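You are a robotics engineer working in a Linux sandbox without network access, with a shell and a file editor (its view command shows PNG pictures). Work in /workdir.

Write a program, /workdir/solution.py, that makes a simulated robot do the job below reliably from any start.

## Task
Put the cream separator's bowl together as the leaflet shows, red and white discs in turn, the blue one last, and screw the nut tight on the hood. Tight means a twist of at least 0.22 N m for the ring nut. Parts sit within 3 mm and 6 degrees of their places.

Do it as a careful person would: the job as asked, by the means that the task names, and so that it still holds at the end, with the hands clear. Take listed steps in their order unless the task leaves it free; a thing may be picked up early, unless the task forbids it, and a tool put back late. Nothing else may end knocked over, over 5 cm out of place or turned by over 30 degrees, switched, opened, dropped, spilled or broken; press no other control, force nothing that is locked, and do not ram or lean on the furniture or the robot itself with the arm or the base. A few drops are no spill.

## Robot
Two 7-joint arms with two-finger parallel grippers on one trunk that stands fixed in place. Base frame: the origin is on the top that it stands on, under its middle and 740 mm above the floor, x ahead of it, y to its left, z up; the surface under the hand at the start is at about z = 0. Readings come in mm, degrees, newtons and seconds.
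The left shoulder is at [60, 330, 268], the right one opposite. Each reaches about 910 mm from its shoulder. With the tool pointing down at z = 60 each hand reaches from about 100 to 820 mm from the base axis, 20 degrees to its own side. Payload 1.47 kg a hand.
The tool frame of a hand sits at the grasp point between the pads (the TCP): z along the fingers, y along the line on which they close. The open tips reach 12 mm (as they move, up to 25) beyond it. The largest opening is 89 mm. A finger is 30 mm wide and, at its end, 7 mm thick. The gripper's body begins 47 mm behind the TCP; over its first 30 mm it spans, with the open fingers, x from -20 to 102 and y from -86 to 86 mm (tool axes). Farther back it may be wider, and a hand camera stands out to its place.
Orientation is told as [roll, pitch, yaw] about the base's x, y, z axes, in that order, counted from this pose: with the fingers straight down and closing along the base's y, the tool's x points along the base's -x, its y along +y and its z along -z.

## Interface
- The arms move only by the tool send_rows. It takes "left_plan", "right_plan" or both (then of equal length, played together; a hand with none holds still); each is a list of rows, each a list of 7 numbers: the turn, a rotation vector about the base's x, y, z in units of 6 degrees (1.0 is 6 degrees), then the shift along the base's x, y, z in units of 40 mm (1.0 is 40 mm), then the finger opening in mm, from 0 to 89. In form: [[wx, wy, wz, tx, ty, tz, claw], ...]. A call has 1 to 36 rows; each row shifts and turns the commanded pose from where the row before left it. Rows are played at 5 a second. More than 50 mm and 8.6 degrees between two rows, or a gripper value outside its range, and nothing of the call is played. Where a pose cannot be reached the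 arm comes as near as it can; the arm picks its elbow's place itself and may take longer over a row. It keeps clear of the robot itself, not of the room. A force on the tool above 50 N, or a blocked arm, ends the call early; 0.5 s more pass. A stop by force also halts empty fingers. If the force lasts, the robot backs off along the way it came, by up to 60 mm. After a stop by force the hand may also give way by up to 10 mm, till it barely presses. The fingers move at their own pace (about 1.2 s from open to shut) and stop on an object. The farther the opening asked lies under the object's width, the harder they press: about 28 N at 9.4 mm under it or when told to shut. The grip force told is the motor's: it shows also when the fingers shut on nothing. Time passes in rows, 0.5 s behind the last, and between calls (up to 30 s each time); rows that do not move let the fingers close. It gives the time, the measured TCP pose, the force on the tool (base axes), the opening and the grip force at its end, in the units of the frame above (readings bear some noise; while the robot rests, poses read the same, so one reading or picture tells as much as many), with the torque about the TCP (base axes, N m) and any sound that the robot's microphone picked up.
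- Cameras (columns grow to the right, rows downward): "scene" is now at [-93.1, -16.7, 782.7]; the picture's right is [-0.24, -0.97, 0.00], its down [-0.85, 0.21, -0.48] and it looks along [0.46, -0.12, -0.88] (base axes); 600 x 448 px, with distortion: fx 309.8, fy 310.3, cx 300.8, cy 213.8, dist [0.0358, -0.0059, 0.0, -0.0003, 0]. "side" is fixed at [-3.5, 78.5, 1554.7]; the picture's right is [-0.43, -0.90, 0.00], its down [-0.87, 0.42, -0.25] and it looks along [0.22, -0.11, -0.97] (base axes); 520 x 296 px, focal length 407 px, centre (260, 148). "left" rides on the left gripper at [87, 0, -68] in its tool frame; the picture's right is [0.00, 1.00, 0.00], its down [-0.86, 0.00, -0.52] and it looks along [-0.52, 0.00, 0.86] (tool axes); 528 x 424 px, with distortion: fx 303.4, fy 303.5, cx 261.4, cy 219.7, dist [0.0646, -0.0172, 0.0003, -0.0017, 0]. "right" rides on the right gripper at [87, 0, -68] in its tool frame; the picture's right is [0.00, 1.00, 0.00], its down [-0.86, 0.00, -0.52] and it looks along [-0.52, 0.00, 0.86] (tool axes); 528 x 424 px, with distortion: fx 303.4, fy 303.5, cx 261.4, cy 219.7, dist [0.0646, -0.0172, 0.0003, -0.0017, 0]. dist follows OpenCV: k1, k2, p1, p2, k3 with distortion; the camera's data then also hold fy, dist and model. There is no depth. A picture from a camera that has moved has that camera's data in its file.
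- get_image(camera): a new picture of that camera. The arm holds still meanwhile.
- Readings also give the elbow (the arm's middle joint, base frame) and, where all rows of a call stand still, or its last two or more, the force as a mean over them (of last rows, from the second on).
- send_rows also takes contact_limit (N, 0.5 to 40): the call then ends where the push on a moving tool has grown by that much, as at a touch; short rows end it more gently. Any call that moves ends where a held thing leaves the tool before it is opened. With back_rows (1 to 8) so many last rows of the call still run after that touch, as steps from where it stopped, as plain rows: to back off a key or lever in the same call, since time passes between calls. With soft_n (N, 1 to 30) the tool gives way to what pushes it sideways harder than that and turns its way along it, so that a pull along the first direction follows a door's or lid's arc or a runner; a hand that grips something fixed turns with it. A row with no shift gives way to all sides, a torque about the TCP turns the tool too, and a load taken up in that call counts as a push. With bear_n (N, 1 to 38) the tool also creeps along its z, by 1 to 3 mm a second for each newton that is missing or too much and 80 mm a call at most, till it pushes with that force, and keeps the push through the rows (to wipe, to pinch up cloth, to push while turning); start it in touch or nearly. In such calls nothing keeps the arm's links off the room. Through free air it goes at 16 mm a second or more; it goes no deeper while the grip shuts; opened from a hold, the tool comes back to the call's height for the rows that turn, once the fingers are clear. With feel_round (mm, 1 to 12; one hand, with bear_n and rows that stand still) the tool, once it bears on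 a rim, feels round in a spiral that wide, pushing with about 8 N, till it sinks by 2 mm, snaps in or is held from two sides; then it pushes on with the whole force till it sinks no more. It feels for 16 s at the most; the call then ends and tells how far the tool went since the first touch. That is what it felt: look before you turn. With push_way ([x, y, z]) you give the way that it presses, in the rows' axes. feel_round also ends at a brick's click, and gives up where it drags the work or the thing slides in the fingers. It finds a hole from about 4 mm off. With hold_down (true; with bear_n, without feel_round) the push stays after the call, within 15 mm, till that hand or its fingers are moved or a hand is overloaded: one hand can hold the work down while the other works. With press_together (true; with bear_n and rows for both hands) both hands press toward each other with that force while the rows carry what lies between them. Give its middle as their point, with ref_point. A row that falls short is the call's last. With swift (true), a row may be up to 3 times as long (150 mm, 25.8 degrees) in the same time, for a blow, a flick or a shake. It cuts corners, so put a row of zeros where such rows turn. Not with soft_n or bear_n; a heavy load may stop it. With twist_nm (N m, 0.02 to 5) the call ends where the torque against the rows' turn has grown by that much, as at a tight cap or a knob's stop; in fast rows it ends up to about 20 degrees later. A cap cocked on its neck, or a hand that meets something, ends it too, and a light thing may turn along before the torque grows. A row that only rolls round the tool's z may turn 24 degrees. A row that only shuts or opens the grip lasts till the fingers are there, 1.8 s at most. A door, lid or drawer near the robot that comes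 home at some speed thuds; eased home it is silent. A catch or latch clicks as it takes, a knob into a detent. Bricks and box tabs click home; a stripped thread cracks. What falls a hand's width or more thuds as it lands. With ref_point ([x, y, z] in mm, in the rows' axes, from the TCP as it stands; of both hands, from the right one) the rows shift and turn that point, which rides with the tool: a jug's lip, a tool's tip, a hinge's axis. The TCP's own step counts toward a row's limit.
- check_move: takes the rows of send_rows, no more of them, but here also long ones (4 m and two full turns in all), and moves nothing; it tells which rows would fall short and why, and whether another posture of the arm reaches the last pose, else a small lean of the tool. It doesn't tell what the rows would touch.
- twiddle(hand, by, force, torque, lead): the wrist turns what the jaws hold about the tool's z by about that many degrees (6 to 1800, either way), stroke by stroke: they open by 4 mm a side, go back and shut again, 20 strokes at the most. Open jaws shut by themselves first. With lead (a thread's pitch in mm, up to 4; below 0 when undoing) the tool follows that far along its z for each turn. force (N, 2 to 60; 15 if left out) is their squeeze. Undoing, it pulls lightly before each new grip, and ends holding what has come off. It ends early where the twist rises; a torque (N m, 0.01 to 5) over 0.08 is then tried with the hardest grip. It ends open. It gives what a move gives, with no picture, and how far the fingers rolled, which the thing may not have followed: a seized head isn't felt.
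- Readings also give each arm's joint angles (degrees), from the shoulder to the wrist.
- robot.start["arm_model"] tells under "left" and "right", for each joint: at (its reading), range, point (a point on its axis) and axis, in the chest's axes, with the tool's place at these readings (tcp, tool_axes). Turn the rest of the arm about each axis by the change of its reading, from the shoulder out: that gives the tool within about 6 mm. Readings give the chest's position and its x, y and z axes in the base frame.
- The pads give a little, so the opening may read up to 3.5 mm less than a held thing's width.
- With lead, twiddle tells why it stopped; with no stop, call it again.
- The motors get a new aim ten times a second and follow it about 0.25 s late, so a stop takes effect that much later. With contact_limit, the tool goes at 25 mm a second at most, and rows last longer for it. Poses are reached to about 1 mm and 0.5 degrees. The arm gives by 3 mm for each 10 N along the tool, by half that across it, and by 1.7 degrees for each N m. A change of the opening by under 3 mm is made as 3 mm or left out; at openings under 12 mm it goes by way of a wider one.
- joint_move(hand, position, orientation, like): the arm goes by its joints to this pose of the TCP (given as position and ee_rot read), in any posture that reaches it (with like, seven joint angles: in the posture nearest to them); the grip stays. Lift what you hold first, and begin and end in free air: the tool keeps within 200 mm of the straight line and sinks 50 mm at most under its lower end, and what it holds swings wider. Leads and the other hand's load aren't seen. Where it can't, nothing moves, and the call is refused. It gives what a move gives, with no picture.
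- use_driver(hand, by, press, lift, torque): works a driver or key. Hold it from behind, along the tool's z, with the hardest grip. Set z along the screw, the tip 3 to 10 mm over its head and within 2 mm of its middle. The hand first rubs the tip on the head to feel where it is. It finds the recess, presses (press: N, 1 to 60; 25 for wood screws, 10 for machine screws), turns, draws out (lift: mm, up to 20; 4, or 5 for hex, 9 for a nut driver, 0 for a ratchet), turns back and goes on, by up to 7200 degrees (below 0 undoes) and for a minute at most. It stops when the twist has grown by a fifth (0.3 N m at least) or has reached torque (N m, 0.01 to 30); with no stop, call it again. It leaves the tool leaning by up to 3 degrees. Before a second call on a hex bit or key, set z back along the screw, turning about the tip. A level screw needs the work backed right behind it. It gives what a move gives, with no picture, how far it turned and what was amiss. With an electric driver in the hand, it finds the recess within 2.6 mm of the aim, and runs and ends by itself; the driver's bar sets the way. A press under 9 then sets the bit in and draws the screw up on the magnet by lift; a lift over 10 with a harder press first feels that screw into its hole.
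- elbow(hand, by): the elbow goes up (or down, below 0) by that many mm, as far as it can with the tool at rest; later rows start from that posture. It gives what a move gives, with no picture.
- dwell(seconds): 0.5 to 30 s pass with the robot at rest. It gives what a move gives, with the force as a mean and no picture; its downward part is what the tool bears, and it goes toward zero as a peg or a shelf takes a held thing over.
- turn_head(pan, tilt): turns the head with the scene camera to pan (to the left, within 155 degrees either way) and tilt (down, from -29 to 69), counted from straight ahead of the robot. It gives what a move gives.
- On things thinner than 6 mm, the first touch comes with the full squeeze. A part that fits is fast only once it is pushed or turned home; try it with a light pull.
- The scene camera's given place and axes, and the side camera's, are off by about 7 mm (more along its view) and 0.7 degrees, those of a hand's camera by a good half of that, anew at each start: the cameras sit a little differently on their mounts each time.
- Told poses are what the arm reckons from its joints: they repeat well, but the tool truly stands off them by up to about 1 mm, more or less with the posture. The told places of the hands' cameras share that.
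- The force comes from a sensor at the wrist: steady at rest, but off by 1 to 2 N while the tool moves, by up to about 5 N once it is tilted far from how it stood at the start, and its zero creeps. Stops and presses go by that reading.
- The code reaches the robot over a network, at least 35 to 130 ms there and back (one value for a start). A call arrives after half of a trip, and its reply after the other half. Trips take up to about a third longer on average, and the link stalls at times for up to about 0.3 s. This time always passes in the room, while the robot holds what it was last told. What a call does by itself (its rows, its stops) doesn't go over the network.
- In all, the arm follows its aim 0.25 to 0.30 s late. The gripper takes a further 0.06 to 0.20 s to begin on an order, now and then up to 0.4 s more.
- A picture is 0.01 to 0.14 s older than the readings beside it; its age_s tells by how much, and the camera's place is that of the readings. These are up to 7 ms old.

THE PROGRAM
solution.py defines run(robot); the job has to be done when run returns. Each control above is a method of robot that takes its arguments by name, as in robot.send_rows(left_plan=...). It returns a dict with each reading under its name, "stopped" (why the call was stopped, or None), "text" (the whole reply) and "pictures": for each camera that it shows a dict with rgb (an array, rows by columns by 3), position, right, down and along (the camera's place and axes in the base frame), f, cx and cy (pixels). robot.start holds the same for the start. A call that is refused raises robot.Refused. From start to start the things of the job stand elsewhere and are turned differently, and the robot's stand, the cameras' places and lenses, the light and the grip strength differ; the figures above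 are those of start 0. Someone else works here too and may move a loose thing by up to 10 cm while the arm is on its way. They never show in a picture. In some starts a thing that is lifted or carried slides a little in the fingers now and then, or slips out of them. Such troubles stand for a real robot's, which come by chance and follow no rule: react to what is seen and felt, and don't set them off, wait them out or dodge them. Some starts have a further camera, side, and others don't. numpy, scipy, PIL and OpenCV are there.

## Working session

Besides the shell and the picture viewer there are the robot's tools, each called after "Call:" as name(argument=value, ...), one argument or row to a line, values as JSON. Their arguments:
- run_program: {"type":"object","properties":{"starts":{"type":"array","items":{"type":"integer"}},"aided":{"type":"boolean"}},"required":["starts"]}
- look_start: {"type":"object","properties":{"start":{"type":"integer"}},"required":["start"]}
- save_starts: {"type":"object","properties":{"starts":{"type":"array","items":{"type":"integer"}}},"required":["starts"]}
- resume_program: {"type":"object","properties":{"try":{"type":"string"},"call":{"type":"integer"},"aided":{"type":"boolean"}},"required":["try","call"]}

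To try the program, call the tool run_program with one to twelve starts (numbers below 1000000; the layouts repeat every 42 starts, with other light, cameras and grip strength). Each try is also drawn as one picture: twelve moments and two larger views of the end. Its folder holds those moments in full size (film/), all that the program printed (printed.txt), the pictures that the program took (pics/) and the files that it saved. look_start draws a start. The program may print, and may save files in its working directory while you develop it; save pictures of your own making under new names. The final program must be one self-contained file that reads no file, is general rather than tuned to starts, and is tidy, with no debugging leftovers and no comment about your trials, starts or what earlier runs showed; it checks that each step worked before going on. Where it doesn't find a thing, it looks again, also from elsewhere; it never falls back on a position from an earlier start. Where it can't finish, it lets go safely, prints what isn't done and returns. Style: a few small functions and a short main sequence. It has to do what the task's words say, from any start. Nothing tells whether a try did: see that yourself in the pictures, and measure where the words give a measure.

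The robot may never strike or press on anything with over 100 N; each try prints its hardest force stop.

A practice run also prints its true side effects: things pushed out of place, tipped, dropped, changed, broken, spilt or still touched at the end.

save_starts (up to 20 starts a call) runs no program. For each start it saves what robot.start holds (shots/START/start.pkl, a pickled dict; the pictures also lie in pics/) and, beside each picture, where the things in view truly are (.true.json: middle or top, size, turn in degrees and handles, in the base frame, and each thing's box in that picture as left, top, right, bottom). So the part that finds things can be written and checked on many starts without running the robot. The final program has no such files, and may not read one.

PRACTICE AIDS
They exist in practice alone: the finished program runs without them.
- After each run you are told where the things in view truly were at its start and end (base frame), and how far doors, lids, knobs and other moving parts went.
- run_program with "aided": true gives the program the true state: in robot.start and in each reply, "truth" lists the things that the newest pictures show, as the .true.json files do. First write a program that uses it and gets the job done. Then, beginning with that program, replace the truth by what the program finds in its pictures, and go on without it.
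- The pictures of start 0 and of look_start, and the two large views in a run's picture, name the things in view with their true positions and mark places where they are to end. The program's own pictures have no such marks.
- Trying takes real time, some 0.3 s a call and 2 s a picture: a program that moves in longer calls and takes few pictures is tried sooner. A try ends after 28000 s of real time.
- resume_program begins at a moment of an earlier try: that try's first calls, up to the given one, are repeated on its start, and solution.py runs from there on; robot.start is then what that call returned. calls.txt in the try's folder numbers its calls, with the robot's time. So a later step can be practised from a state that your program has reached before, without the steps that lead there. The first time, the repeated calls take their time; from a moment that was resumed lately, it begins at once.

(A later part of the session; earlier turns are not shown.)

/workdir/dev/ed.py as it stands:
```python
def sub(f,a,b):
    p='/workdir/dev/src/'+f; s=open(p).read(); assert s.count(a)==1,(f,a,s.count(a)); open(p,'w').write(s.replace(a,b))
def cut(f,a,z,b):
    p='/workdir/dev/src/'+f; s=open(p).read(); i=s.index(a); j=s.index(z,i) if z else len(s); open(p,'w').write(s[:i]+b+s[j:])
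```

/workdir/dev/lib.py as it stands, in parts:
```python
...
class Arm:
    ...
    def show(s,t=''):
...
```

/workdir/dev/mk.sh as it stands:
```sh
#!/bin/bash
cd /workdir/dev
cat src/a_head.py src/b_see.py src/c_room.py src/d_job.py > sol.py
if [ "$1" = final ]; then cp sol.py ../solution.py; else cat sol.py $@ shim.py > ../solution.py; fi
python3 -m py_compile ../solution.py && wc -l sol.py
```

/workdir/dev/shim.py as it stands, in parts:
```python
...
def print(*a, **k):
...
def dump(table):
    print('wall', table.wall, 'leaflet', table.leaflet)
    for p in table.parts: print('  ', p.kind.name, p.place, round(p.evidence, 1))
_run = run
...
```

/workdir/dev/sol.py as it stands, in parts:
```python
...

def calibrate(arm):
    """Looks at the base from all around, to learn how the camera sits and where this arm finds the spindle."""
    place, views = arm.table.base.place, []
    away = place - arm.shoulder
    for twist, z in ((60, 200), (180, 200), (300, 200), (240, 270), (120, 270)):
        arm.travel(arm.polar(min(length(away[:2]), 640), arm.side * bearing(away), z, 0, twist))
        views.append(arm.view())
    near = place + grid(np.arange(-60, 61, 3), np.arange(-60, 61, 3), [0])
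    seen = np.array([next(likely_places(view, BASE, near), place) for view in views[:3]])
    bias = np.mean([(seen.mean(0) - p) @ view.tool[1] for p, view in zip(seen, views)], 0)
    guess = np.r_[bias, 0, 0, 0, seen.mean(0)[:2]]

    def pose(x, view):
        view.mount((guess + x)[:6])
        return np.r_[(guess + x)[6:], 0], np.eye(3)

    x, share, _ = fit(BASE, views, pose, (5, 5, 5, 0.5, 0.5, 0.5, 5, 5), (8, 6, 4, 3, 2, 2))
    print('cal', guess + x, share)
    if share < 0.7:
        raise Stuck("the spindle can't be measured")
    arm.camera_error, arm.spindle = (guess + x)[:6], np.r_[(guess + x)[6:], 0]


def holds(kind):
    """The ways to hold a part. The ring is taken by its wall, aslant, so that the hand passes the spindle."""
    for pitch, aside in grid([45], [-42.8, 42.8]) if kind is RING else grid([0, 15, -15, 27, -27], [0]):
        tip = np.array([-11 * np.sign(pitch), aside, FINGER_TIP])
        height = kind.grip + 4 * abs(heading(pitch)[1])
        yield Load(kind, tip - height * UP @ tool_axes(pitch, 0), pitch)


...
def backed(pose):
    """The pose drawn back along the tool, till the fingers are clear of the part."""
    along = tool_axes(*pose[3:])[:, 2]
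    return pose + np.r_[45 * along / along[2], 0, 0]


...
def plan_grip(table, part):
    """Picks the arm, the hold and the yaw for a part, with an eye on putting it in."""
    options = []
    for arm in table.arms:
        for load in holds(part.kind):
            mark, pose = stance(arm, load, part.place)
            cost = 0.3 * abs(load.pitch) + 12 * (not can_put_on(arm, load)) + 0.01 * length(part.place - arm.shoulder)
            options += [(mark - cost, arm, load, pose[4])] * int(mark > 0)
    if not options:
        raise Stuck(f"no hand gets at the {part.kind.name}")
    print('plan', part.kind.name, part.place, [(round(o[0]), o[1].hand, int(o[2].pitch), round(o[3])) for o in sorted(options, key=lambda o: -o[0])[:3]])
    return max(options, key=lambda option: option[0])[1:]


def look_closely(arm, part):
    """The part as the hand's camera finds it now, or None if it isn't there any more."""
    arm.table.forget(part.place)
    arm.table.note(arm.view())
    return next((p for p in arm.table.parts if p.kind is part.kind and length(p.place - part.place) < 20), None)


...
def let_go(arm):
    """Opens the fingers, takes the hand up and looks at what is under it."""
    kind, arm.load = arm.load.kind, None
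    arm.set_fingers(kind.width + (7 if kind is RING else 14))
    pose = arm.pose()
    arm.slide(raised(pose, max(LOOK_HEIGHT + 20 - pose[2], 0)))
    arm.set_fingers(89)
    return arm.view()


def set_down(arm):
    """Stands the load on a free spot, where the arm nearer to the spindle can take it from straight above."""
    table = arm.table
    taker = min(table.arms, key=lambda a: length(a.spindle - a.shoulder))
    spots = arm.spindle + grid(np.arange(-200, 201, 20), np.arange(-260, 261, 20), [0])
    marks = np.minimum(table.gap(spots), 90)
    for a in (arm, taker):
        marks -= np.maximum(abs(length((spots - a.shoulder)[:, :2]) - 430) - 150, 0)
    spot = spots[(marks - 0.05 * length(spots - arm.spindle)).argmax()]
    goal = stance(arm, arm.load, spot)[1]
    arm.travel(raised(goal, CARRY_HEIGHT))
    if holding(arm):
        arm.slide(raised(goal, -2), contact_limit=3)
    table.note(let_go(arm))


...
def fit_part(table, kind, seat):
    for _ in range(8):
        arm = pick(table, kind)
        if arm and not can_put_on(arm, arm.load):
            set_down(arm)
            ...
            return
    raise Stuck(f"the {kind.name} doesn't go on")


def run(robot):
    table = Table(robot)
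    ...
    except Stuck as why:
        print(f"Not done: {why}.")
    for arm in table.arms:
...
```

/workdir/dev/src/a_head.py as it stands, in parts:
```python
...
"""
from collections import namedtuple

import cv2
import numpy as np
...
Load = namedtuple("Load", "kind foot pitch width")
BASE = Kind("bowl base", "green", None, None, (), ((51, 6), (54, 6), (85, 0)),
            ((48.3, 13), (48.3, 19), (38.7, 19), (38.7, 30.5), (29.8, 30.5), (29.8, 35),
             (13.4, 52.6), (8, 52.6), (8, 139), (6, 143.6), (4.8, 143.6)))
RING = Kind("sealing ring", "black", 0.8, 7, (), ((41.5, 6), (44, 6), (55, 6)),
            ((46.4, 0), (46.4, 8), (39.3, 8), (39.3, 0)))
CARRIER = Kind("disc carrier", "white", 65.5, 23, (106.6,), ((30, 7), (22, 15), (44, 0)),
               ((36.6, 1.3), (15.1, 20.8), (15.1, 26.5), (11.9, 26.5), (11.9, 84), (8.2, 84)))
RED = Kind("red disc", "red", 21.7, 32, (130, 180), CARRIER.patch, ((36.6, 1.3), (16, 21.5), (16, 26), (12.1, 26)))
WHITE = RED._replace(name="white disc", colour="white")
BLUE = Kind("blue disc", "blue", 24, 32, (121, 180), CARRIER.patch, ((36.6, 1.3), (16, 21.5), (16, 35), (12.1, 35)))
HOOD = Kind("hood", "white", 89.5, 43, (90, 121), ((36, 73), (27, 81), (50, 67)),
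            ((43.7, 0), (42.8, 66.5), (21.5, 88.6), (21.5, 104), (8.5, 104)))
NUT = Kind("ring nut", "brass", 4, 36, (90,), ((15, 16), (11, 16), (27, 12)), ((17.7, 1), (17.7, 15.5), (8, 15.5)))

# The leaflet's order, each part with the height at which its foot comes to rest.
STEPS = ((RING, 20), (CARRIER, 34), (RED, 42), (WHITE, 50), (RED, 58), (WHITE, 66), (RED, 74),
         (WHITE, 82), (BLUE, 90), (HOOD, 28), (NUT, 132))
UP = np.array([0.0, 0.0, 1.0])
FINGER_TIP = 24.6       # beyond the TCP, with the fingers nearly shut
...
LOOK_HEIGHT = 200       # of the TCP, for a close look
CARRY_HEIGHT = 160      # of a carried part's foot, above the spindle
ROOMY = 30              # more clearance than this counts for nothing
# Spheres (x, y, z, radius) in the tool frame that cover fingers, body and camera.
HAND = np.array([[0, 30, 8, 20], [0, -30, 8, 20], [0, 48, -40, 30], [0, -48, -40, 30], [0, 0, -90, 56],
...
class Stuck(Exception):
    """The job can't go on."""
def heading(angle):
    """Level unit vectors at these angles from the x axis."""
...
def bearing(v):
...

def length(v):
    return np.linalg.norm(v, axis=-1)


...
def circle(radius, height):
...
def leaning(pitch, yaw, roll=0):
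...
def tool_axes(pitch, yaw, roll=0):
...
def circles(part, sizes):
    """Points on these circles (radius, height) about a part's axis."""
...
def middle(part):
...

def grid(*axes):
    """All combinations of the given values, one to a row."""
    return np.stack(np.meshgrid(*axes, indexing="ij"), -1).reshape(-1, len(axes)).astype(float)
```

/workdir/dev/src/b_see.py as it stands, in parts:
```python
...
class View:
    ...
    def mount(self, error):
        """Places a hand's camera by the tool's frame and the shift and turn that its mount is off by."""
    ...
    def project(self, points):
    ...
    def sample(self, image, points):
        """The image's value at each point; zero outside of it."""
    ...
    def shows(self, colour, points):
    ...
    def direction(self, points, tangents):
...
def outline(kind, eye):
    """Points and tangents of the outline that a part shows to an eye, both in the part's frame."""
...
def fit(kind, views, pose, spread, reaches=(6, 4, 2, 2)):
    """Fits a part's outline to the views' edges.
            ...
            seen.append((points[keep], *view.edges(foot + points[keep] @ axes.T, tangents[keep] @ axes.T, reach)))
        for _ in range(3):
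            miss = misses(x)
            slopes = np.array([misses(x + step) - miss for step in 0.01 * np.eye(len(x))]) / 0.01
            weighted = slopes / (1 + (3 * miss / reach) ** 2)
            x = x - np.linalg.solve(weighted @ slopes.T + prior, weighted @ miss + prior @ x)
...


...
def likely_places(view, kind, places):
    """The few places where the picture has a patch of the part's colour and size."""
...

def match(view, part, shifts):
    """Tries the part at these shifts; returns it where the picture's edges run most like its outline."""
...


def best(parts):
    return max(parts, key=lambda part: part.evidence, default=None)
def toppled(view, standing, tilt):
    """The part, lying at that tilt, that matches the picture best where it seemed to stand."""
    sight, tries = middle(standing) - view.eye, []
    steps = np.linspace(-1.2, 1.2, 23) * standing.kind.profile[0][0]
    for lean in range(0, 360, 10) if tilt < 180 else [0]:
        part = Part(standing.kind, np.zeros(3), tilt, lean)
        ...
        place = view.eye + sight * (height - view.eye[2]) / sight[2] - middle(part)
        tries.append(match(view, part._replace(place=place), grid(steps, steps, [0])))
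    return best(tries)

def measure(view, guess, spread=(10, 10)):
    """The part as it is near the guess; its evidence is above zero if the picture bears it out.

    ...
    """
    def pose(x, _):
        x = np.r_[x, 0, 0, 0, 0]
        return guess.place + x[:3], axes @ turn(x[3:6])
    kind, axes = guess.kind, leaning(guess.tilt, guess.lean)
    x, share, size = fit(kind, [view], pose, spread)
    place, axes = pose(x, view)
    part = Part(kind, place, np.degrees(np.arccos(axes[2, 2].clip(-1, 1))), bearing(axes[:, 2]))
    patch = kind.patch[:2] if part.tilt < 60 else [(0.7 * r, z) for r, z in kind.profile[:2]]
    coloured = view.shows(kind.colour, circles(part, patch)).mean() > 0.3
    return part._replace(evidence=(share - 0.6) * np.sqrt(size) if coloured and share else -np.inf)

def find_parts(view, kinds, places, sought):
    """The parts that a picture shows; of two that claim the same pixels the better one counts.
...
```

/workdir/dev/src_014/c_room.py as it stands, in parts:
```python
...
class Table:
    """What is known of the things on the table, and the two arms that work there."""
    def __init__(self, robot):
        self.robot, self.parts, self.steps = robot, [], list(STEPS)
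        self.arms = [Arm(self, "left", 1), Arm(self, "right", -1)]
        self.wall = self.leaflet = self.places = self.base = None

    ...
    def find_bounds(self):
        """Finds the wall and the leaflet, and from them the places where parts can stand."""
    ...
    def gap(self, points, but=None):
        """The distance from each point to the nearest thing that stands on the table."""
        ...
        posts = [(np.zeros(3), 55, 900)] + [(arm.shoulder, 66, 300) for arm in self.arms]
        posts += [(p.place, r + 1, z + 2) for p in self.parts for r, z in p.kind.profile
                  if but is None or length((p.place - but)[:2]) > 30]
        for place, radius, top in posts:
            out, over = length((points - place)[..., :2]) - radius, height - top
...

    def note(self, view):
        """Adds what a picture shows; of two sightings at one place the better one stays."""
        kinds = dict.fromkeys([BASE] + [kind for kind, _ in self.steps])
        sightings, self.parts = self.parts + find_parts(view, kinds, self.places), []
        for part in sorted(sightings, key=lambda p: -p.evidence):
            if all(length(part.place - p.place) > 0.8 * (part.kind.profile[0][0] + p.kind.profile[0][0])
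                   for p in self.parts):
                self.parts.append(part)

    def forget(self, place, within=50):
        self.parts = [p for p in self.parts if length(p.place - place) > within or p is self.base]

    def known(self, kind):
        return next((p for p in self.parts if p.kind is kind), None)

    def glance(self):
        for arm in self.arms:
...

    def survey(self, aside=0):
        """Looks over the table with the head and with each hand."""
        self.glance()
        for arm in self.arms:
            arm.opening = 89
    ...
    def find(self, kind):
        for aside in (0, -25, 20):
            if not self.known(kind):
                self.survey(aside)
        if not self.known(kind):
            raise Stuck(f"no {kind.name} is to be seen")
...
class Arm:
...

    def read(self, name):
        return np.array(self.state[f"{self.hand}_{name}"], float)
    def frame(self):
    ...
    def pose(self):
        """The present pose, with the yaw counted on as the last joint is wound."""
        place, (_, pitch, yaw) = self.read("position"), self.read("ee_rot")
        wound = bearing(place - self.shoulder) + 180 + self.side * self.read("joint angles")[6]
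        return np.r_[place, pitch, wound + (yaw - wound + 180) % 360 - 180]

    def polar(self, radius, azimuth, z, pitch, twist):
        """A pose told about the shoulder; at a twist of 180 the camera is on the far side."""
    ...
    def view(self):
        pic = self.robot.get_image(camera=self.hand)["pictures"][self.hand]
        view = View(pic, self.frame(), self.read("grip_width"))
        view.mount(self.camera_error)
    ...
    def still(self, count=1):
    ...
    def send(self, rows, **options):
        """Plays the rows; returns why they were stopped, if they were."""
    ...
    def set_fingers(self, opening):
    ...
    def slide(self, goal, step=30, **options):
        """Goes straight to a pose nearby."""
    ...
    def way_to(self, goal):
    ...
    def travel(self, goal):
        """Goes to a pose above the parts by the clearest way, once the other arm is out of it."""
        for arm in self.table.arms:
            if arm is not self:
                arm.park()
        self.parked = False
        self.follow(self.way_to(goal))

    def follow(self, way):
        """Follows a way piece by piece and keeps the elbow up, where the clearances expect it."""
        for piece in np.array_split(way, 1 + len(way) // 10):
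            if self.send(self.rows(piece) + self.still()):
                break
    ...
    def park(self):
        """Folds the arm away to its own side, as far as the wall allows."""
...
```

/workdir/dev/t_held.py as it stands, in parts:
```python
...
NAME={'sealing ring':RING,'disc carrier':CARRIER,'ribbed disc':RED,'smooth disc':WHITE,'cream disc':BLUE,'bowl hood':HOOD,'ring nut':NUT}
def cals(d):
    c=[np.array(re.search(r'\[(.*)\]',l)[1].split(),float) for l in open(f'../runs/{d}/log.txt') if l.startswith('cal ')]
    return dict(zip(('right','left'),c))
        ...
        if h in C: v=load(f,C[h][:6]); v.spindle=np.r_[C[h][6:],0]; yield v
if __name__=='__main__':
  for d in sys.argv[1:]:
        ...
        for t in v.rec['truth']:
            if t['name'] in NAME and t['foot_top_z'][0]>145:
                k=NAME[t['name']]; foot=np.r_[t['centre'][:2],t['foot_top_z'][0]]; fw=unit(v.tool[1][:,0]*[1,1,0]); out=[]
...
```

```bash
cd /workdir/dev && cat > /tmp/e.py <<'E'
import sys; sys.path.insert(0,'/workdir/dev')
from ed import *
# ---- seeing: several views
cut('b_see.py','def match(','def best(','''def match(views, part, shifts):
    """Tries the part at these shifts; returns it where the pictures' edges run most like its outline."""
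    axes, scores = leaning(part.tilt, part.lean), 0
    for view in views:
        points, tangents = (a[::3] @ axes.T for a in outline(part.kind, (view.eye - part.place) @ axes))
        way = view.direction(part.place + points, tangents) @ [1, -1j]
        scores += (view.sample(view.grain, part.place + shifts[:, None] + points) * way ** 2).real.mean(1)
    return part._replace(place=part.place + shifts[scores.argmax()], evidence=scores.max())


''')
sub('b_see.py','''    steps = np.linspace(-1.2, 1.2, 23) * standing.kind.profile[0][0]
    for lean in range(0, 360, 10) if''','''    for lean in range(0, 360, 12) if''')
sub('b_see.py','match(view, part._replace(place=place), grid(steps, steps, [0]))','match([view], part._replace(place=place), square(part.kind.profile[0][0], 4))')
sub('b_see.py','def measure(view, guess,','def measure(views, guess,')
sub('b_see.py','if the picture bears it out','if the pictures bear it out')
sub('b_see.py','def pose(x, _):\n        x = np.r_','def pose(x, _=None):\n        x = np.r_')
sub('b_see.py','''fit(kind, [view], pose, spread)
    place, axes = pose(x, view)
    part = Part(kind, place, np.degrees(np.arccos(axes[2, 2].clip(-1, 1))), bearing(axes[:, 2]))
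''','''fit(kind, views, pose, spread)
    place, axes = pose(x)
    tilt = np.degrees(np.arccos(axes[2, 2].clip(-1, 1)))
    part = Part(kind, place, tilt if 5 < tilt < 172 else 180 * round(tilt / 180), bearing(axes[:, 2]))
''')
sub('b_see.py','view.shows(kind.colour, circles(part, patch)).mean() > 0.3','np.mean([view.shows(kind.colour, circles(part, patch)) for view in views]) > 0.3')
cut('b_see.py','def find_parts',None,'''def find_parts(view, kinds, places, built):
    """The loose parts that a picture shows; of two that claim the same pixels the better one counts.

    The first kind is also tried askew and fallen over, where it doesn't plainly stand.
    """
    found, parts, shapes = list(built), [], []
    for guess in (Part(kind, place) for kind in kinds for place in likely_places(view, kind, places)):
        if view.shows("table", guess.place + circle(guess.kind.patch[2][0] + 20, 0)).mean() > 0.3:
            found.append(measure([view], match([view], guess, square(15, 3))))
            if guess.kind is kinds[0] and found[-1].evidence < 3:
                for tilt in guess.kind.tilts:
                    part = measure([view], toppled(view, guess, tilt), LOOSE)
                    found.append(part._replace(evidence=part.evidence - 1))
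    for part in sorted(found, key=lambda p: -p.evidence):
        shape = cv2.convexHull(np.float32(view.project(circles(part, part.kind.profile).reshape(-1, 3))))
        shared = max((cv2.intersectConvexConvex(shape, other)[0] for other in shapes), default=0)
        if len(parts) < len(built) or part.evidence > 0 and shared < 0.5 * cv2.contourArea(shape):
            parts.append(part)
            shapes.append(shape)
    return parts[len(built):]


''')
sub('a_head.py','''def grid(*axes):
    """All combinations of the given values, one to a row."""
    return np.stack(np.meshgrid(*axes, indexing="ij"), -1).reshape(-1, len(axes)).astype(float)
''','''def grid(*axes):
    """All combinations of the given values, one to a row."""
    return np.stack(np.meshgrid(*axes, indexing="ij"), -1).reshape(-1, len(axes)).astype(float)


def square(reach, step):
    """Level shifts that fill a square."""
    side = np.arange(-reach, reach + step / 2, step)
    return grid(side, side, [0])
''')
sub('a_head.py','0.8, 7, (), ','0.8, 7, (18,), ')
sub('a_head.py','(106.6,)','(18, 106)')
sub('a_head.py','(130, 180), CARRIER.patch, (','(25, 140, 180), CARRIER.patch,\n           (')
sub('a_head.py','(121, 180), CARRIER.patch, (','(25, 121, 180), CARRIER.patch,\n            (')
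sub('a_head.py','89.5, 43, (90, 121)','90, 43, (12, 90, 121)')
sub('a_head.py','''
# The leaflet's order''','''DISCS = (RED, WHITE, BLUE)

# The leaflet's order''')
sub('a_head.py','CARRY_HEIGHT = 160 ','CARRY_HEIGHT = 165 ')
sub('a_head.py','# Spheres','LOOSE = (10, 10, 3, 8, 8)   # how far off the guess at a fallen part may be: x, y, z and two tilts\n# Spheres')

# ---- room
sub('c_room.py','''        self.robot, self.parts, self.steps = robot, [], list(STEPS)''','''        self.robot, self.parts, self.built, self.steps = robot, [], [], list(STEPS)''')
sub('c_room.py','self.places = self.base = None','self.places = None')
sub('c_room.py','''        posts += [(p.place, r + 1, z + 2) for p in self.parts for r, z in p.kind.profile
                  if but is None or length((p.place - but)[:2]) > 30]
''','''        for part in self.parts + self.built[:1] + self.built[1:][-1:]:
            if but is None or length((part.place - but)[:2]) > 30:
                posts += [(rim.mean(0), radius + 1, rim[:, 2].max() + 2)
                          for rim, (radius, _) in zip(circles(part, part.kind.profile[:-1]), part.kind.profile)]
''')
cut('c_room.py','    def note(','    def glance','''    def note(self, view):
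        """Adds what a picture shows; of two sightings at one place the better one stays."""
        kinds = list(dict.fromkeys(kind for kind, _ in self.steps)) + [BASE] * (not self.built)
        sightings, self.parts = self.parts + find_parts(view, kinds, self.places, self.built), []
        for part in sorted(sightings, key=lambda p: -p.evidence):
            if all(length(middle(part) - middle(p)) > 0.7 * (part.kind.profile[0][0] + p.kind.profile[0][0])
                   for p in self.parts):
                self.parts.append(part)

    def forget(self, part):
        self.parts = [p for p in self.parts if length(middle(p) - middle(part)) > 40]

    def known(self, kind):
        return best(p for p in self.parts if p.kind is kind)

''')
sub('c_room.py','''        place, (_, pitch, yaw) = self.read("position"), self.read("ee_rot")
        wound = bearing(place - self.shoulder) + 180 + self.side * self.read("joint angles")[6]
        return np.r_[place, pitch, wound + (yaw - wound + 180) % 360 - 180]
''','''        place, axes = self.frame()
        wound = bearing(place - self.shoulder) + 180 + self.side * self.read("joint angles")[6]
        return np.r_[place, bearing(axes[2, ::-2] * [-1, 1]), wound + wrapped(bearing(axes[:, 1]) - 90 - wound)]
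''')
sub('a_head.py','def length(v)','''def wrapped(angle):
    return (angle + 180) % 360 - 180


def length(v)''')
sub('c_room.py','''        for arm in self.table.arms:
            if arm is not self:
                arm.park()
        self.parked = False
        self.follow(self.way_to(goal))
''','''        self.other().park()
        self.follow(self.way_to(goal))
''')
sub('c_room.py','''clearances expect it."""
''','''clearances expect it."""
        self.parked = False
''')
sub('c_room.py','''    def read(self''','''    def other(self):
        return next(arm for arm in self.table.arms if arm is not self)

    def read(self''')
E
python3 /tmp/e.py; cat > src/d_job.py <<'E'
# ---------------------------------------------------------------- planning a grip

def holds(part):
    """The ways to hold a part.

    The ring is taken by its wall, aslant, so that the hand passes the spindle. A fallen disc is
    taken across its rim, any other fallen part so steeply that the hand can stand it up again.
    """
    kind = part.kind
    if part.tilt < 60:
        for pitch, aside in grid([45], [-42.8, 42.8]) if kind is RING else grid([0, 15, -15, 27, -27], [0]):
            tip = np.array([-11 * np.sign(pitch), aside, FINGER_TIP])
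            height = kind.grip + 4 * abs(heading(pitch)[1])
            yield Load(kind, tip - height * UP @ tool_axes(pitch, 0), pitch, kind.width)
    elif kind in DISCS:
        for pitch in (125, -125, 153, -153, 165, -165, 180):
            yield Load(kind, 5 * UP - 1.3 * UP @ tool_axes(pitch, 0), pitch, 73)
    else:
        height, depth = {CARRIER: (58, 19), HOOD: (108, 12), NUT: (19, 14)}[kind]
        for pitch in (45, -45, -27, 63, 80):
            yield Load(kind, depth * UP - height * UP @ tool_axes(pitch, 0), pitch, kind.width)


def pose_for(load, part, yaw):
    """The pose, near that yaw, in which the hand has this hold on the part."""
    if part.tilt % 180:
        yaw += wrapped(2 * (part.lean - yaw)) / 2
    pitch = wrapped(load.pitch + np.copysign(part.tilt, heading(yaw - part.lean)[0]))
    return np.r_[part.place - tool_axes(pitch, yaw) @ load.foot, pitch, yaw]


def raised(pose, by):
    return pose + [0, 0, by, 0, 0]


def backed(pose, by=45):
    """The pose drawn back along the tool, till the fingers are clear of the part."""
    along = tool_axes(*pose[3:])[:, 2]
    return pose - np.r_[by * along / max(-along[2], 0.7), 0, 0]


def lookout(pose):
    return raised(backed(pose), max(LOOK_HEIGHT - backed(pose)[2], 0))


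def stance(arm, load, part):
    """The clearest pose with this hold on the part, as a mark for it and the pose."""
    outward = bearing(part.place - arm.shoulder)
    twists = (part.lean - outward + np.array([0, 180])) % 360 if part.tilt % 180 else np.arange(30, 331, 10)
    poses = [pose_for(load, part, outward + twist) for twist in twists]
    lift = max(CARRY_HEIGHT - part.place[2], 0)
    ways = np.array([np.linspace([p, backed(p)], [raised(p, lift), lookout(p)], 4) for p in poses])
    room = arm.room(ways.reshape(-1, 5), part.place).reshape(len(poses), -1).min(1)
    marks = np.minimum(room, ROOMY) * (1 + room.clip(0, 80) / 1000 - abs(twists - 180) / 1000)
    return marks.max(), poses[marks.argmax()]


def can_put_on(arm, load):
    steepest = {RING: 45, NUT: 0}.get(load.kind, 27)
    return abs(load.pitch) <= steepest and stance(arm, load, Part(load.kind, arm.spindle + 33 * UP))[0] > 8


def plan_grip(table, part):
    """Picks the arm, the hold and the yaw for a part, with an eye on putting it in."""
    options = []
    for arm in table.arms:
        for load in holds(part):
            mark, pose = stance(arm, load, part)
            if mark > 0:
                cost = 0.3 * abs(pose[3]) + 12 * (not can_put_on(arm, load)) + 0.01 * length(part.place - arm.shoulder)
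                options.append((mark - cost, arm, load, pose[4]))
    print('plan', show(part), [(round(o[0]), o[1].hand, int(o[2].pitch), round(o[3])) for o in sorted(options, key=lambda o: -o[0])[:3]])
    if not options:
        raise Stuck(f"no hand gets at the {part.kind.name}")
    return max(options, key=lambda option: option[0])[1:]


# ---------------------------------------------------------------- handling

def holding(arm):
    return bool(arm.load) and abs(arm.read("grip_width") - arm.load.width) < 5


def look_closely(arm, part):
    """The part as the hand's camera finds it now, or None if it isn't there like that."""
    arm.table.forget(part)
    arm.table.note(arm.view())
    return best(p for p in arm.table.parts
                if p.kind is part.kind and length(p.place - part.place) < 20 and abs(p.tilt - part.tilt) < 15)


def grip(arm, load, part, yaw):
    """Closes the fingers on the part, if a last look finds it still there; tells whether they hold it."""
    arm.opening = min(load.width + (9 if part.kind is RING else 18), 89)
    if arm.slide(backed(pose_for(load, part, yaw)), contact_limit=4):
        return False
    seen = measure([arm.view()], part, (3, 3, 2, 2, 2) if part.place[2] else (3, 3))
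    print('last look', show(seen))
    if seen.evidence < -1.5:
        arm.table.forget(part)
        return False
    arm.slide(pose_for(load, seen, yaw), contact_limit=4)
    arm.set_fingers(max(load.width - 14, 0))
    place, axes = arm.frame()
    arm.load = load._replace(foot=np.where([1, 0, 1], (seen.place - place) @ axes, load.foot))
    arm.table.forget(part)
    return holding(arm)


def release(arm):
    if arm.load:
        arm.set_fingers(min(arm.load.width + (7 if arm.load.kind is RING else 16), 89))
        arm.load = None


def let_go(arm):
    """Opens the fingers, takes the hand up and looks at what is under it."""
    release(arm)
    pose = arm.pose()
    arm.slide(raised(pose, max(LOOK_HEIGHT + 20 - pose[2], 0)))
    arm.set_fingers(89)
    return arm.view()


def lift(arm):
    """Raises the load to the carrying height, gently at first; tells whether it came along."""
    place, axes = arm.frame()
    goal = raised(arm.pose(), max(CARRY_HEIGHT - (place + axes @ arm.load.foot)[2], 20))
    return not (arm.slide(raised(arm.pose(), 8), contact_limit=10) or arm.slide(goal, step=20)) and holding(arm)


def pick(table, part):
    """Tries to take the part; returns the arm that has it, or None."""
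    arm, load, yaw = plan_grip(table, part)
    arm.opening = 89
    arm.travel(lookout(pose_for(load, part, yaw)))
    if length((part.place - arm.spindle)[:2]) > 30:
        part = look_closely(arm, part)
        print('seen', show(part))
    if part and grip(arm, load, part, yaw) and lift(arm):
        return arm
    if part:
        table.note(let_go(arm))
    return None


def hand_over(giver):
    """Passes a disc that is held across its rim to the other hand, which takes it by the neck."""
    taker, kind = giver.other(), giver.load.kind
    load = next(holds(Part(kind, None)))
    offers = [Part(kind, row[:3], abs(giver.load.pitch) / 2, -giver.side * row[3])
              for row in grid([260, 320, 380, 440], [-150, -75, 0, 75, 150], [200, 330], [60, 90, 120])]
    part = max(offers, key=lambda p: min(stance(giver, giver.load, p)[0], stance(taker, load, p)[0]))
    given, taken = stance(giver, giver.load, part)[1], stance(taker, load, part)[1]
    print('offer', show(part), stance(giver, giver.load, part), stance(taker, load, part))
    giver.travel(given)
    taker.opening = 89
    taker.follow(taker.way_to(backed(taken, 80)))
    keeper, leaver = (taker, giver) if holding(giver) and grip(taker, load, part, taken[4]) else (giver, taker)
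    release(leaver)
    leaver.slide(backed(leaver.pose(), 80))
    return keeper


def set_down(arm):
    """Stands the load on a free spot, where the arm nearer to the spindle can take it from straight above."""
    table, load = arm.table, arm.load
    taker = min(table.arms, key=lambda a: length(a.spindle - a.shoulder))
    spots = arm.spindle + square(300, 40)
    marks = np.minimum(table.gap(spots), 90) - 0.05 * length(spots - arm.spindle)
    marks -= np.maximum(abs(length((spots - taker.shoulder)[:, :2]) - 430) - 150, 0)
    stances = [stance(arm, load, Part(load.kind, spot)) for spot in spots[np.argsort(-marks)[:25]]]
    goal = max(stances, key=lambda s: min(s[0], 20))[1]
    print('set down', goal, [round(s[0]) for s in stances])
    arm.travel(raised(goal, CARRY_HEIGHT))
    if holding(arm):
        arm.slide(raised(goal, -6), contact_limit=3)
    table.note(let_go(arm))


# ---------------------------------------------------------------- the job

def look_around(arm, place):
    """Pictures of the spindle from all sides."""
    away, views = place - arm.shoulder, []
    for twist, z in ((60, 200), (180, 200), (300, 200), (240, 270), (120, 270)):
        arm.travel(arm.polar(min(length(away[:2]), 640), arm.side * bearing(away), z, 0, twist))
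        views.append(arm.view())
    return views


def calibrate(arm, place):
    """Learns from the base how the hand's camera sits and where this arm finds the spindle."""
    views = look_around(arm, place)
    seen = np.array([next(likely_places(view, BASE, place + square(60, 3)), place) for view in views[:3]])
    bias = np.mean([(seen.mean(0) - p) @ view.tool[1] for p, view in zip(seen, views)], 0)
    guess = np.r_[bias, 0, 0, 0, seen.mean(0)[:2]]

    def pose(x, view):
        view.mount((guess + x)[:6])
        return np.r_[(guess + x)[6:], 0], np.eye(3)

    x, share, _ = fit(BASE, views, pose, (5, 5, 5, 0.5, 0.5, 0.5, 5, 5), (8, 6, 4, 3, 2, 2))
    print('cal', guess + x, share)
    if share < 0.7:
        raise Stuck("the spindle can't be measured")
    arm.camera_error, arm.spindle = (guess + x)[:6], np.r_[(guess + x)[6:], 0]


def centre(arm, goal):
    """The goal, corrected for how far the load has shifted in the fingers."""
    place, axes = arm.frame()
    views, expected = [arm.view()], Part(arm.load.kind, place + axes @ arm.load.foot)
    seen = measure(views, match(views, expected, square(10, 1)), (3, 3))
    off = seen.place - expected.place
    print('in hand', off, seen.evidence)
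    return goal - np.r_[off, 0, 0] if seen.kind is RING or seen.evidence > 1 and length(off) > 3 else goal


def lower(arm, goal):
    """Lowers the load over the spindle, feeling for the way where it catches; returns how far it stays short."""
    for tries_left in (2, 1, 0):
        arm.slide(raised(goal, -2), contact_limit=3)
        short = arm.pose()[2] - goal[2]
        if short < 4 or not holding(arm) or not tries_left:
            return short
        arm.send(arm.still(3), bear_n=4, feel_round=4, push_way=[0, 0, -1])
        goal = np.r_[arm.pose()[:2], goal[2:]]


def screw_down(arm):
    for _ in range(5):
        arm.state = arm.robot.twiddle(hand=arm.hand, by=900, force=15, torque=0.35, lead=2)
        if arm.state["stopped"]:
            return "torque" in arm.state["stopped"]
    return False


def on_spindle(arm, seated):
    """The part as it sits or hangs on the spindle, seen from all sides, or None."""
    views = look_around(arm, arm.spindle)
    guesses = [match(views, seated._replace(place=seated.place + rise * UP), grid(*[range(-6, 7, 2)] * 3))
               for rise in np.arange(6, 150 - seated.place[2], 12)]
    part = best(measure(views, guess, (3, 3, 3, 6, 6)) for guess in (seated, best(guesses)))
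    print('on spindle', show(part))
    return part if part.evidence > 0 else None


def put_on(arm, seat):
    """Carries the load to the spindle and lets it down; returns the part as it then sits there, or None."""
    kind = arm.load.kind
    seated = Part(kind, arm.spindle + seat * UP)
    lowest = {RING: 33, NUT: 141}.get(kind, max(seat, 55) if kind in DISCS else seat)
    goal = stance(arm, arm.load, Part(kind, arm.spindle + lowest * UP))[1]
    arm.travel(raised(goal, CARRY_HEIGHT - lowest))
    felt = False
    if holding(arm):
        goal = centre(arm, goal)
        arm.slide(raised(goal, CARRY_HEIGHT - lowest))
        short = lower(arm, goal)
        if short > 15 and holding(arm) and lift(arm):
            set_down(arm)
            return None
        felt = short < 4 and holding(arm) and (kind is not NUT or screw_down(arm))
    view = let_go(arm)
    print('rests', felt, show(measure([view], seated, (1, 1, 2, 1, 1))))
    if felt and measure([view], seated, (1, 1, 2, 1, 1)).evidence > 0.5:
        return seated
    arm.table.note(view)
    return on_spindle(arm, seated) or (seated if felt else None)


def fit_part(table, kind, seat):
    """Gets one part of this kind onto its seat; what slips, topples or catches is taken up again."""
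    placed = None
    for _ in range(12):
        part, placed = placed or table.find(kind), None
        arm = pick(table, part)
        if arm and abs(arm.load.pitch) > 90:
            set_down(hand_over(arm))
        elif arm and (part.tilt or not can_put_on(arm, arm.load)):
            set_down(arm)
        elif arm:
            placed = put_on(arm, seat)
        if placed and placed.place[2] < seat + 3 and not placed.tilt:
            return placed._replace(evidence=np.inf)
    raise Stuck(f"the {kind.name} doesn't go on")


def run(robot):
    table = Table(robot)
    try:
        table.find_bounds()
        table.glance()
        base = table.find(BASE)
        for arm in table.arms[::-1]:
            calibrate(arm, base.place)
        table.parts, table.built = [], [Part(BASE, arm.spindle, evidence=np.inf)]
        table.survey()
        dump(table)
        while table.steps:
            table.built.append(fit_part(table, *table.steps[0]))
            table.steps.pop(0)
    except Stuck as why:
        print(f"Not done: {why}.")
    for arm in table.arms:
        arm.park()
E
python3 - <<'E'
p='/workdir/dev/shim.py'; s=open(p).read()
s=s.replace("print('  ', p.kind.name, p.place, round(p.evidence, 1))","print('  ', show(p))\ndef show(p):\n    return p and f'{p.kind.name} {p.place}' + (f' tilt {p.tilt:.0f} lean {p.lean:.0f}' if p.tilt else '') + f' ev {p.evidence:.1f}'")
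open(p,'w').write(s)
E
./mk.sh; cat > t_all.py <<'E'
from t_held import *
import collections
from multiprocessing import Pool
def job(d):
    out=[]; steps=list(STEPS); built=None; T0=time.process_time(); n=0; seen=[]
    l=[x for x in open(f'../runs/{d}/log.txt') if x.startswith('wall')][0]; num=[float(x) for x in re.findall(r'-?\d+\.?\d*',l.replace('float64',''))]
    class R: start={}
    tb=Table(R); tb.wall=num[:2]; tb.leaflet=(np.array(num[2:5]),num[5]); pl=grid(np.arange(-100,950,5),np.arange(-850,850,5),[0]); pl=pl[tb.gap(pl)>5]
    truth={}
    for v in views(d):
        if 'calibrate' in v.rec['who']: continue
        built=built or [Part(BASE,v.spindle,evidence=np.inf)]
        if 'put_on' in v.rec['who'] or 'grip' in v.rec['who']:
            k,seat=steps[0]
            if 'let_go' in v.rec['who'] and [t for t in v.rec['truth'] if NAME.get(t['name']) is k and length(t['centre'][:2]-v.spindle[:2])<15 and t['foot_top_z'][0]>seat-5]:
                steps.pop(0); built.append(Part(k,v.spindle+seat*UP,evidence=np.inf))
                if not steps: break
            continue
        if v.opening<85 or any(length(v.eye-e)<20 and s==len(steps) for e,s in seen): continue
        seen.append((v.eye,len(steps))); n+=1
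        P=find_parts(v,list(dict.fromkeys(k for k,_ in steps)),pl,built)
        T=[t for t in v.rec['truth'] if t['name'] in NAME and t['foot_top_z'][0]<10]
        for t in T: truth[(t['name'],)+tuple(t['centre'])]=t
        for p in P:
            t=min(truth.values(),key=lambda t:length(middle(p)-t['centre'])); e=length(middle(p)-t['centre'])
            ok=NAME[t['name']] is p.kind and e<15 and abs(t['tilt']-p.tilt)<5 and (t['tilt'] or not p.place[2])
            out.append(('ok' if ok else 'BAD',d,v.f[-14:],p.kind.name,p.place.round(0),round(p.tilt),round(p.evidence,1),t['name'],t['tilt'],round(e),round(length(v.eye-p.place))))
        if 'look_closely' in v.rec['who']:
            for t in T:
                if NAME[t['name']] is steps[0][0] and length(t['centre'][:2]-v.tool[0][:2])<60 and not any(length(middle(p)-t['centre'])<10 for p in P): out.append(('MISS',d,v.f[-14:],t['name'],t['centre'],t['tilt']))
    return out,(time.process_time()-T0)/n
if __name__=='__main__':
    for out,dt in Pool(2).map(job,sys.argv[1:]):
        print(collections.Counter(o[0] for o in out),round(dt,1),'s')
        for o in out:
            if o[0]!='ok': print('  ',*o)
E
OMP_NUM_THREADS=1 timeout 570 python3 t_all.py 014_start{1,3,5,12}
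```

```text
891 sol.py
Counter({'ok': 87, 'BAD': 8}) 1.8 s
   BAD 014_start1 /p014_left.pkl ring nut [186. 575.   0.] 0 0.5 ribbed disc 0 277 510
   BAD 014_start1 p039_right.pkl white disc [348.  22.   0.] 0 4.3 disc carrier 0 28 466
   BAD 014_start1 /p058_left.pkl ring nut [359. 569.   0.] 0 0.1 cream disc 0 229 555
   BAD 014_start1 p060_right.pkl ring nut [ 245. -811.    0.] 0 0.9 bowl hood 0 349 502
   BAD 014_start1 p060_right.pkl ring nut [ 230. -805.    0.] 0 0.4 bowl hood 0 346 504
   BAD 014_start1 p152_right.pkl ring nut [ 244. -811.    0.] 0 1.8 bowl hood 0 349 502
   BAD 014_start1 p152_right.pkl ring nut [ 232. -802.    0.] 0 0.3 bowl hood 0 341 502
   BAD 014_start1 p154_right.pkl hood [576. -44.  44.] 92 1.8 ribbed disc 0 127 491
Counter({'ok': 64, 'BAD': 6}) 0.8 s
   BAD 014_start3 p019_right.pkl sealing ring [149.  90.  12.] 29 0.1 sealing ring 0 16 502
   BAD 014_start3 p082_right.pkl ring nut [  75. -617.    0.] 0 0.2 ring nut 0 408 585
   BAD 014_start3 p084_right.pkl ring nut [  50. -653.   18.] 90 0.0 ring nut 0 455 263
   BAD 014_start3 /p091_left.pkl ring nut [558. 696.  18.] 85 0.5 ribbed disc 0 229 498
   BAD 014_start3 p094_right.pkl ring nut [ 239. -749.   18.] 84 1.9 ribbed disc 0 505 478
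   BAD 014_start3 p094_right.pkl ring nut [ 562. -611.   17.] 90 0.9 ribbed disc 0 402 506
Counter({'ok': 53, 'BAD': 5}) 1.0 s
   BAD 014_start5 /p014_left.pkl ring nut [187. 577.   0.] 0 0.4 ribbed disc 0 363 495
   BAD 014_start5 /p015_left.pkl ring nut [574. 567.   0.] 0 0.1 cream disc 0 303 532
   BAD 014_start5 /p060_left.pkl ring nut [603. 570.   0.] 0 0.3 cream disc 0 316 538
   BAD 014_start5 /p060_left.pkl ring nut [335. 569.   0.] 0 0.1 ribbed disc 0 317 548
   BAD 014_start5 p062_right.pkl ring nut [ 251. -813.    0.] 0 1.1 smooth disc 0 357 509
Counter({'ok': 35, 'BAD': 1}) 1.0 s
   BAD 014_start12 p044_right.pkl white disc [ 808. -447.   26.] 180 1.4 smooth disc 0 20 557
```

```bash
cd /workdir/dev && cat > /tmp/e.py <<'E'
import sys; sys.path.insert(0,'/workdir/dev')
from ed import *
sub('c_room.py','''    def survey(self, aside=0):
        """Looks over the table with the head and with each hand."""
        self.glance()
''','''    def survey(self):
        """Looks over the table with the head and with each hand, from other places than the last time."""
        self.glance()
        aside = next(self.asides)
''')
sub('c_room.py','''        for aside in (0, -25, 20):
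            if not self.known(kind):
                self.survey(aside)
''','''        for _ in range(3):
            if not self.known(kind):
                self.survey()
''')
sub('c_room.py','self.places = None\n','self.places = None\n        self.asides = cycle((0, -25, 20))\n')
sub('a_head.py','import namedtuple\n','import namedtuple\nfrom itertools import cycle\n')
E
python3 /tmp/e.py; cat > x_drop.py <<'E'


def run(robot):
    table = Table(robot)
    table.find_bounds(); table.glance(); base = table.find(BASE)
    for arm in table.arms[::-1]: calibrate(arm, base.place)
    table.parts, table.built = [], [Part(BASE, arm.spindle, evidence=np.inf)]
    table.survey(); dump(table)
    for kind in TEST:
      try:
        print('TEST', kind.name)
        table.steps = [(kind, 0)] + list(STEPS)
        arm = pick(table, table.find(kind)) or pick(table, table.find(kind))
        spots = arm.shoulder * [1, 1, 0] + square(600, 30)
        spots = spots[(abs(length(spots - arm.shoulder * [1, 1, 0]) - 480) < 60) & (spots[:, 0] > 250) & (abs(spots[:, 1]) < 400)]
        spot = spots[table.gap(spots).argmax()]
        pitch = min(95 + arm.load.pitch, 100) if kind in DISCS else 80
        arm.travel(np.r_[spot[:2], 260, pitch, bearing(spot - arm.shoulder) + 180])
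        low = [z for z in range(70, 260, 10) if arm.room(np.r_[spot[:2], z, pitch, bearing(spot - arm.shoulder) + 180][None])[0] > 15]
        arm.slide(np.r_[spot[:2], (low + [200])[0], pitch, bearing(spot - arm.shoulder) + 180])
        table.note(let_go(arm))
        keep = [p for p in table.parts if p.kind is kind and length(p.place - spot) > 100 and not p.tilt]
        for _ in range(5):
            mine = lambda: best(p for p in table.parts if p.kind is kind and all(length(p.place - q.place) > 25 for q in keep))
            if not mine(): table.survey()
            part = mine()
            print('TEST sees', show(part))
            if not part: continue
            if not part.tilt and part.evidence > 2.5 and _: break
            arm = pick(table, part)
            if arm and abs(arm.load.pitch) > 90: set_down(hand_over(arm))
            elif arm: set_down(arm)
      except Stuck as why:
        print('TEST stuck', why)
    for arm in table.arms: arm.park()
TEST = (RED, HOOD, CARRIER, BLUE)
E
./mk.sh x_drop.py
```

```text
894 sol.py
```

Call:
run_program(
  starts=[0],
  aided=true,
)

```text
start 0: the program ran to its end; ended at 830 s after 451 calls; force stops 0; side effects: none; picture: runs/015_start0/film.png
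truly, at the start (base frame, mm): sealing ring middle [162.0, -162.0, 4.0], turned -108.0 degrees; disc carrier middle [448.0, -25.0, 42.0], turned -82.0 degrees; ribbed disc middle [222.0, -6.0, 13.0], turned -114.0 degrees; smooth disc middle [135.0, -455.0, 13.0], turned 30.0 degrees; ribbed disc middle [286.0, -374.0, 13.0], turned 72.0 degrees; smooth disc middle [421.0, 179.0, 13.0], turned 148.0 degrees; ribbed disc middle [278.0, 112.0, 13.0], turned -128.0 degrees; smooth disc middle [315.0, -539.0, 13.0], turned -64.0 degrees; cream disc middle [585.0, 213.0, 18.0], turned -146.0 degrees; bowl hood middle [434.0, -313.0, 52.0], turned 82.0 degrees; ring nut middle [503.0, -178.0, 8.0], turned 122.0 degrees; separator leaflet middle [648.0, -210.0, 133.0], turned -88.0 degrees
truly, at the end (base frame, mm): 
TEST red disc
TEST sees red disc [424.1 253.4  25.7] tilt 180 lean 99 ev 3.9
TEST sees red disc [309.6 -59.3   0. ] ev 4.5
TEST hood
TEST sees None
TEST sees hood [561.3  -0.7  44.1] tilt 90 lean -89 ev 1.3
TEST stuck no hand gets at the hood
TEST disc carrier
TEST sees disc carrier [510.4  41.5   0. ] ev 4.6
TEST sees disc carrier [512.7  42.3   0. ] ev 3.8
TEST blue disc
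TEST sees blue disc [707.1 379.1  35. ] tilt 180 lean 1 ev 3.7
TEST sees blue disc [742.3 396.8   0. ] ev 2.3
TEST sees blue disc [708.4 380.7  34.9] tilt 180 lean 121 ev 3.0
TEST sees blue disc [706.4 379.4  35.3] tilt 180 lean -20 ev 2.5
TEST sees blue disc [742.3 397.    0. ] ev 2.6
```

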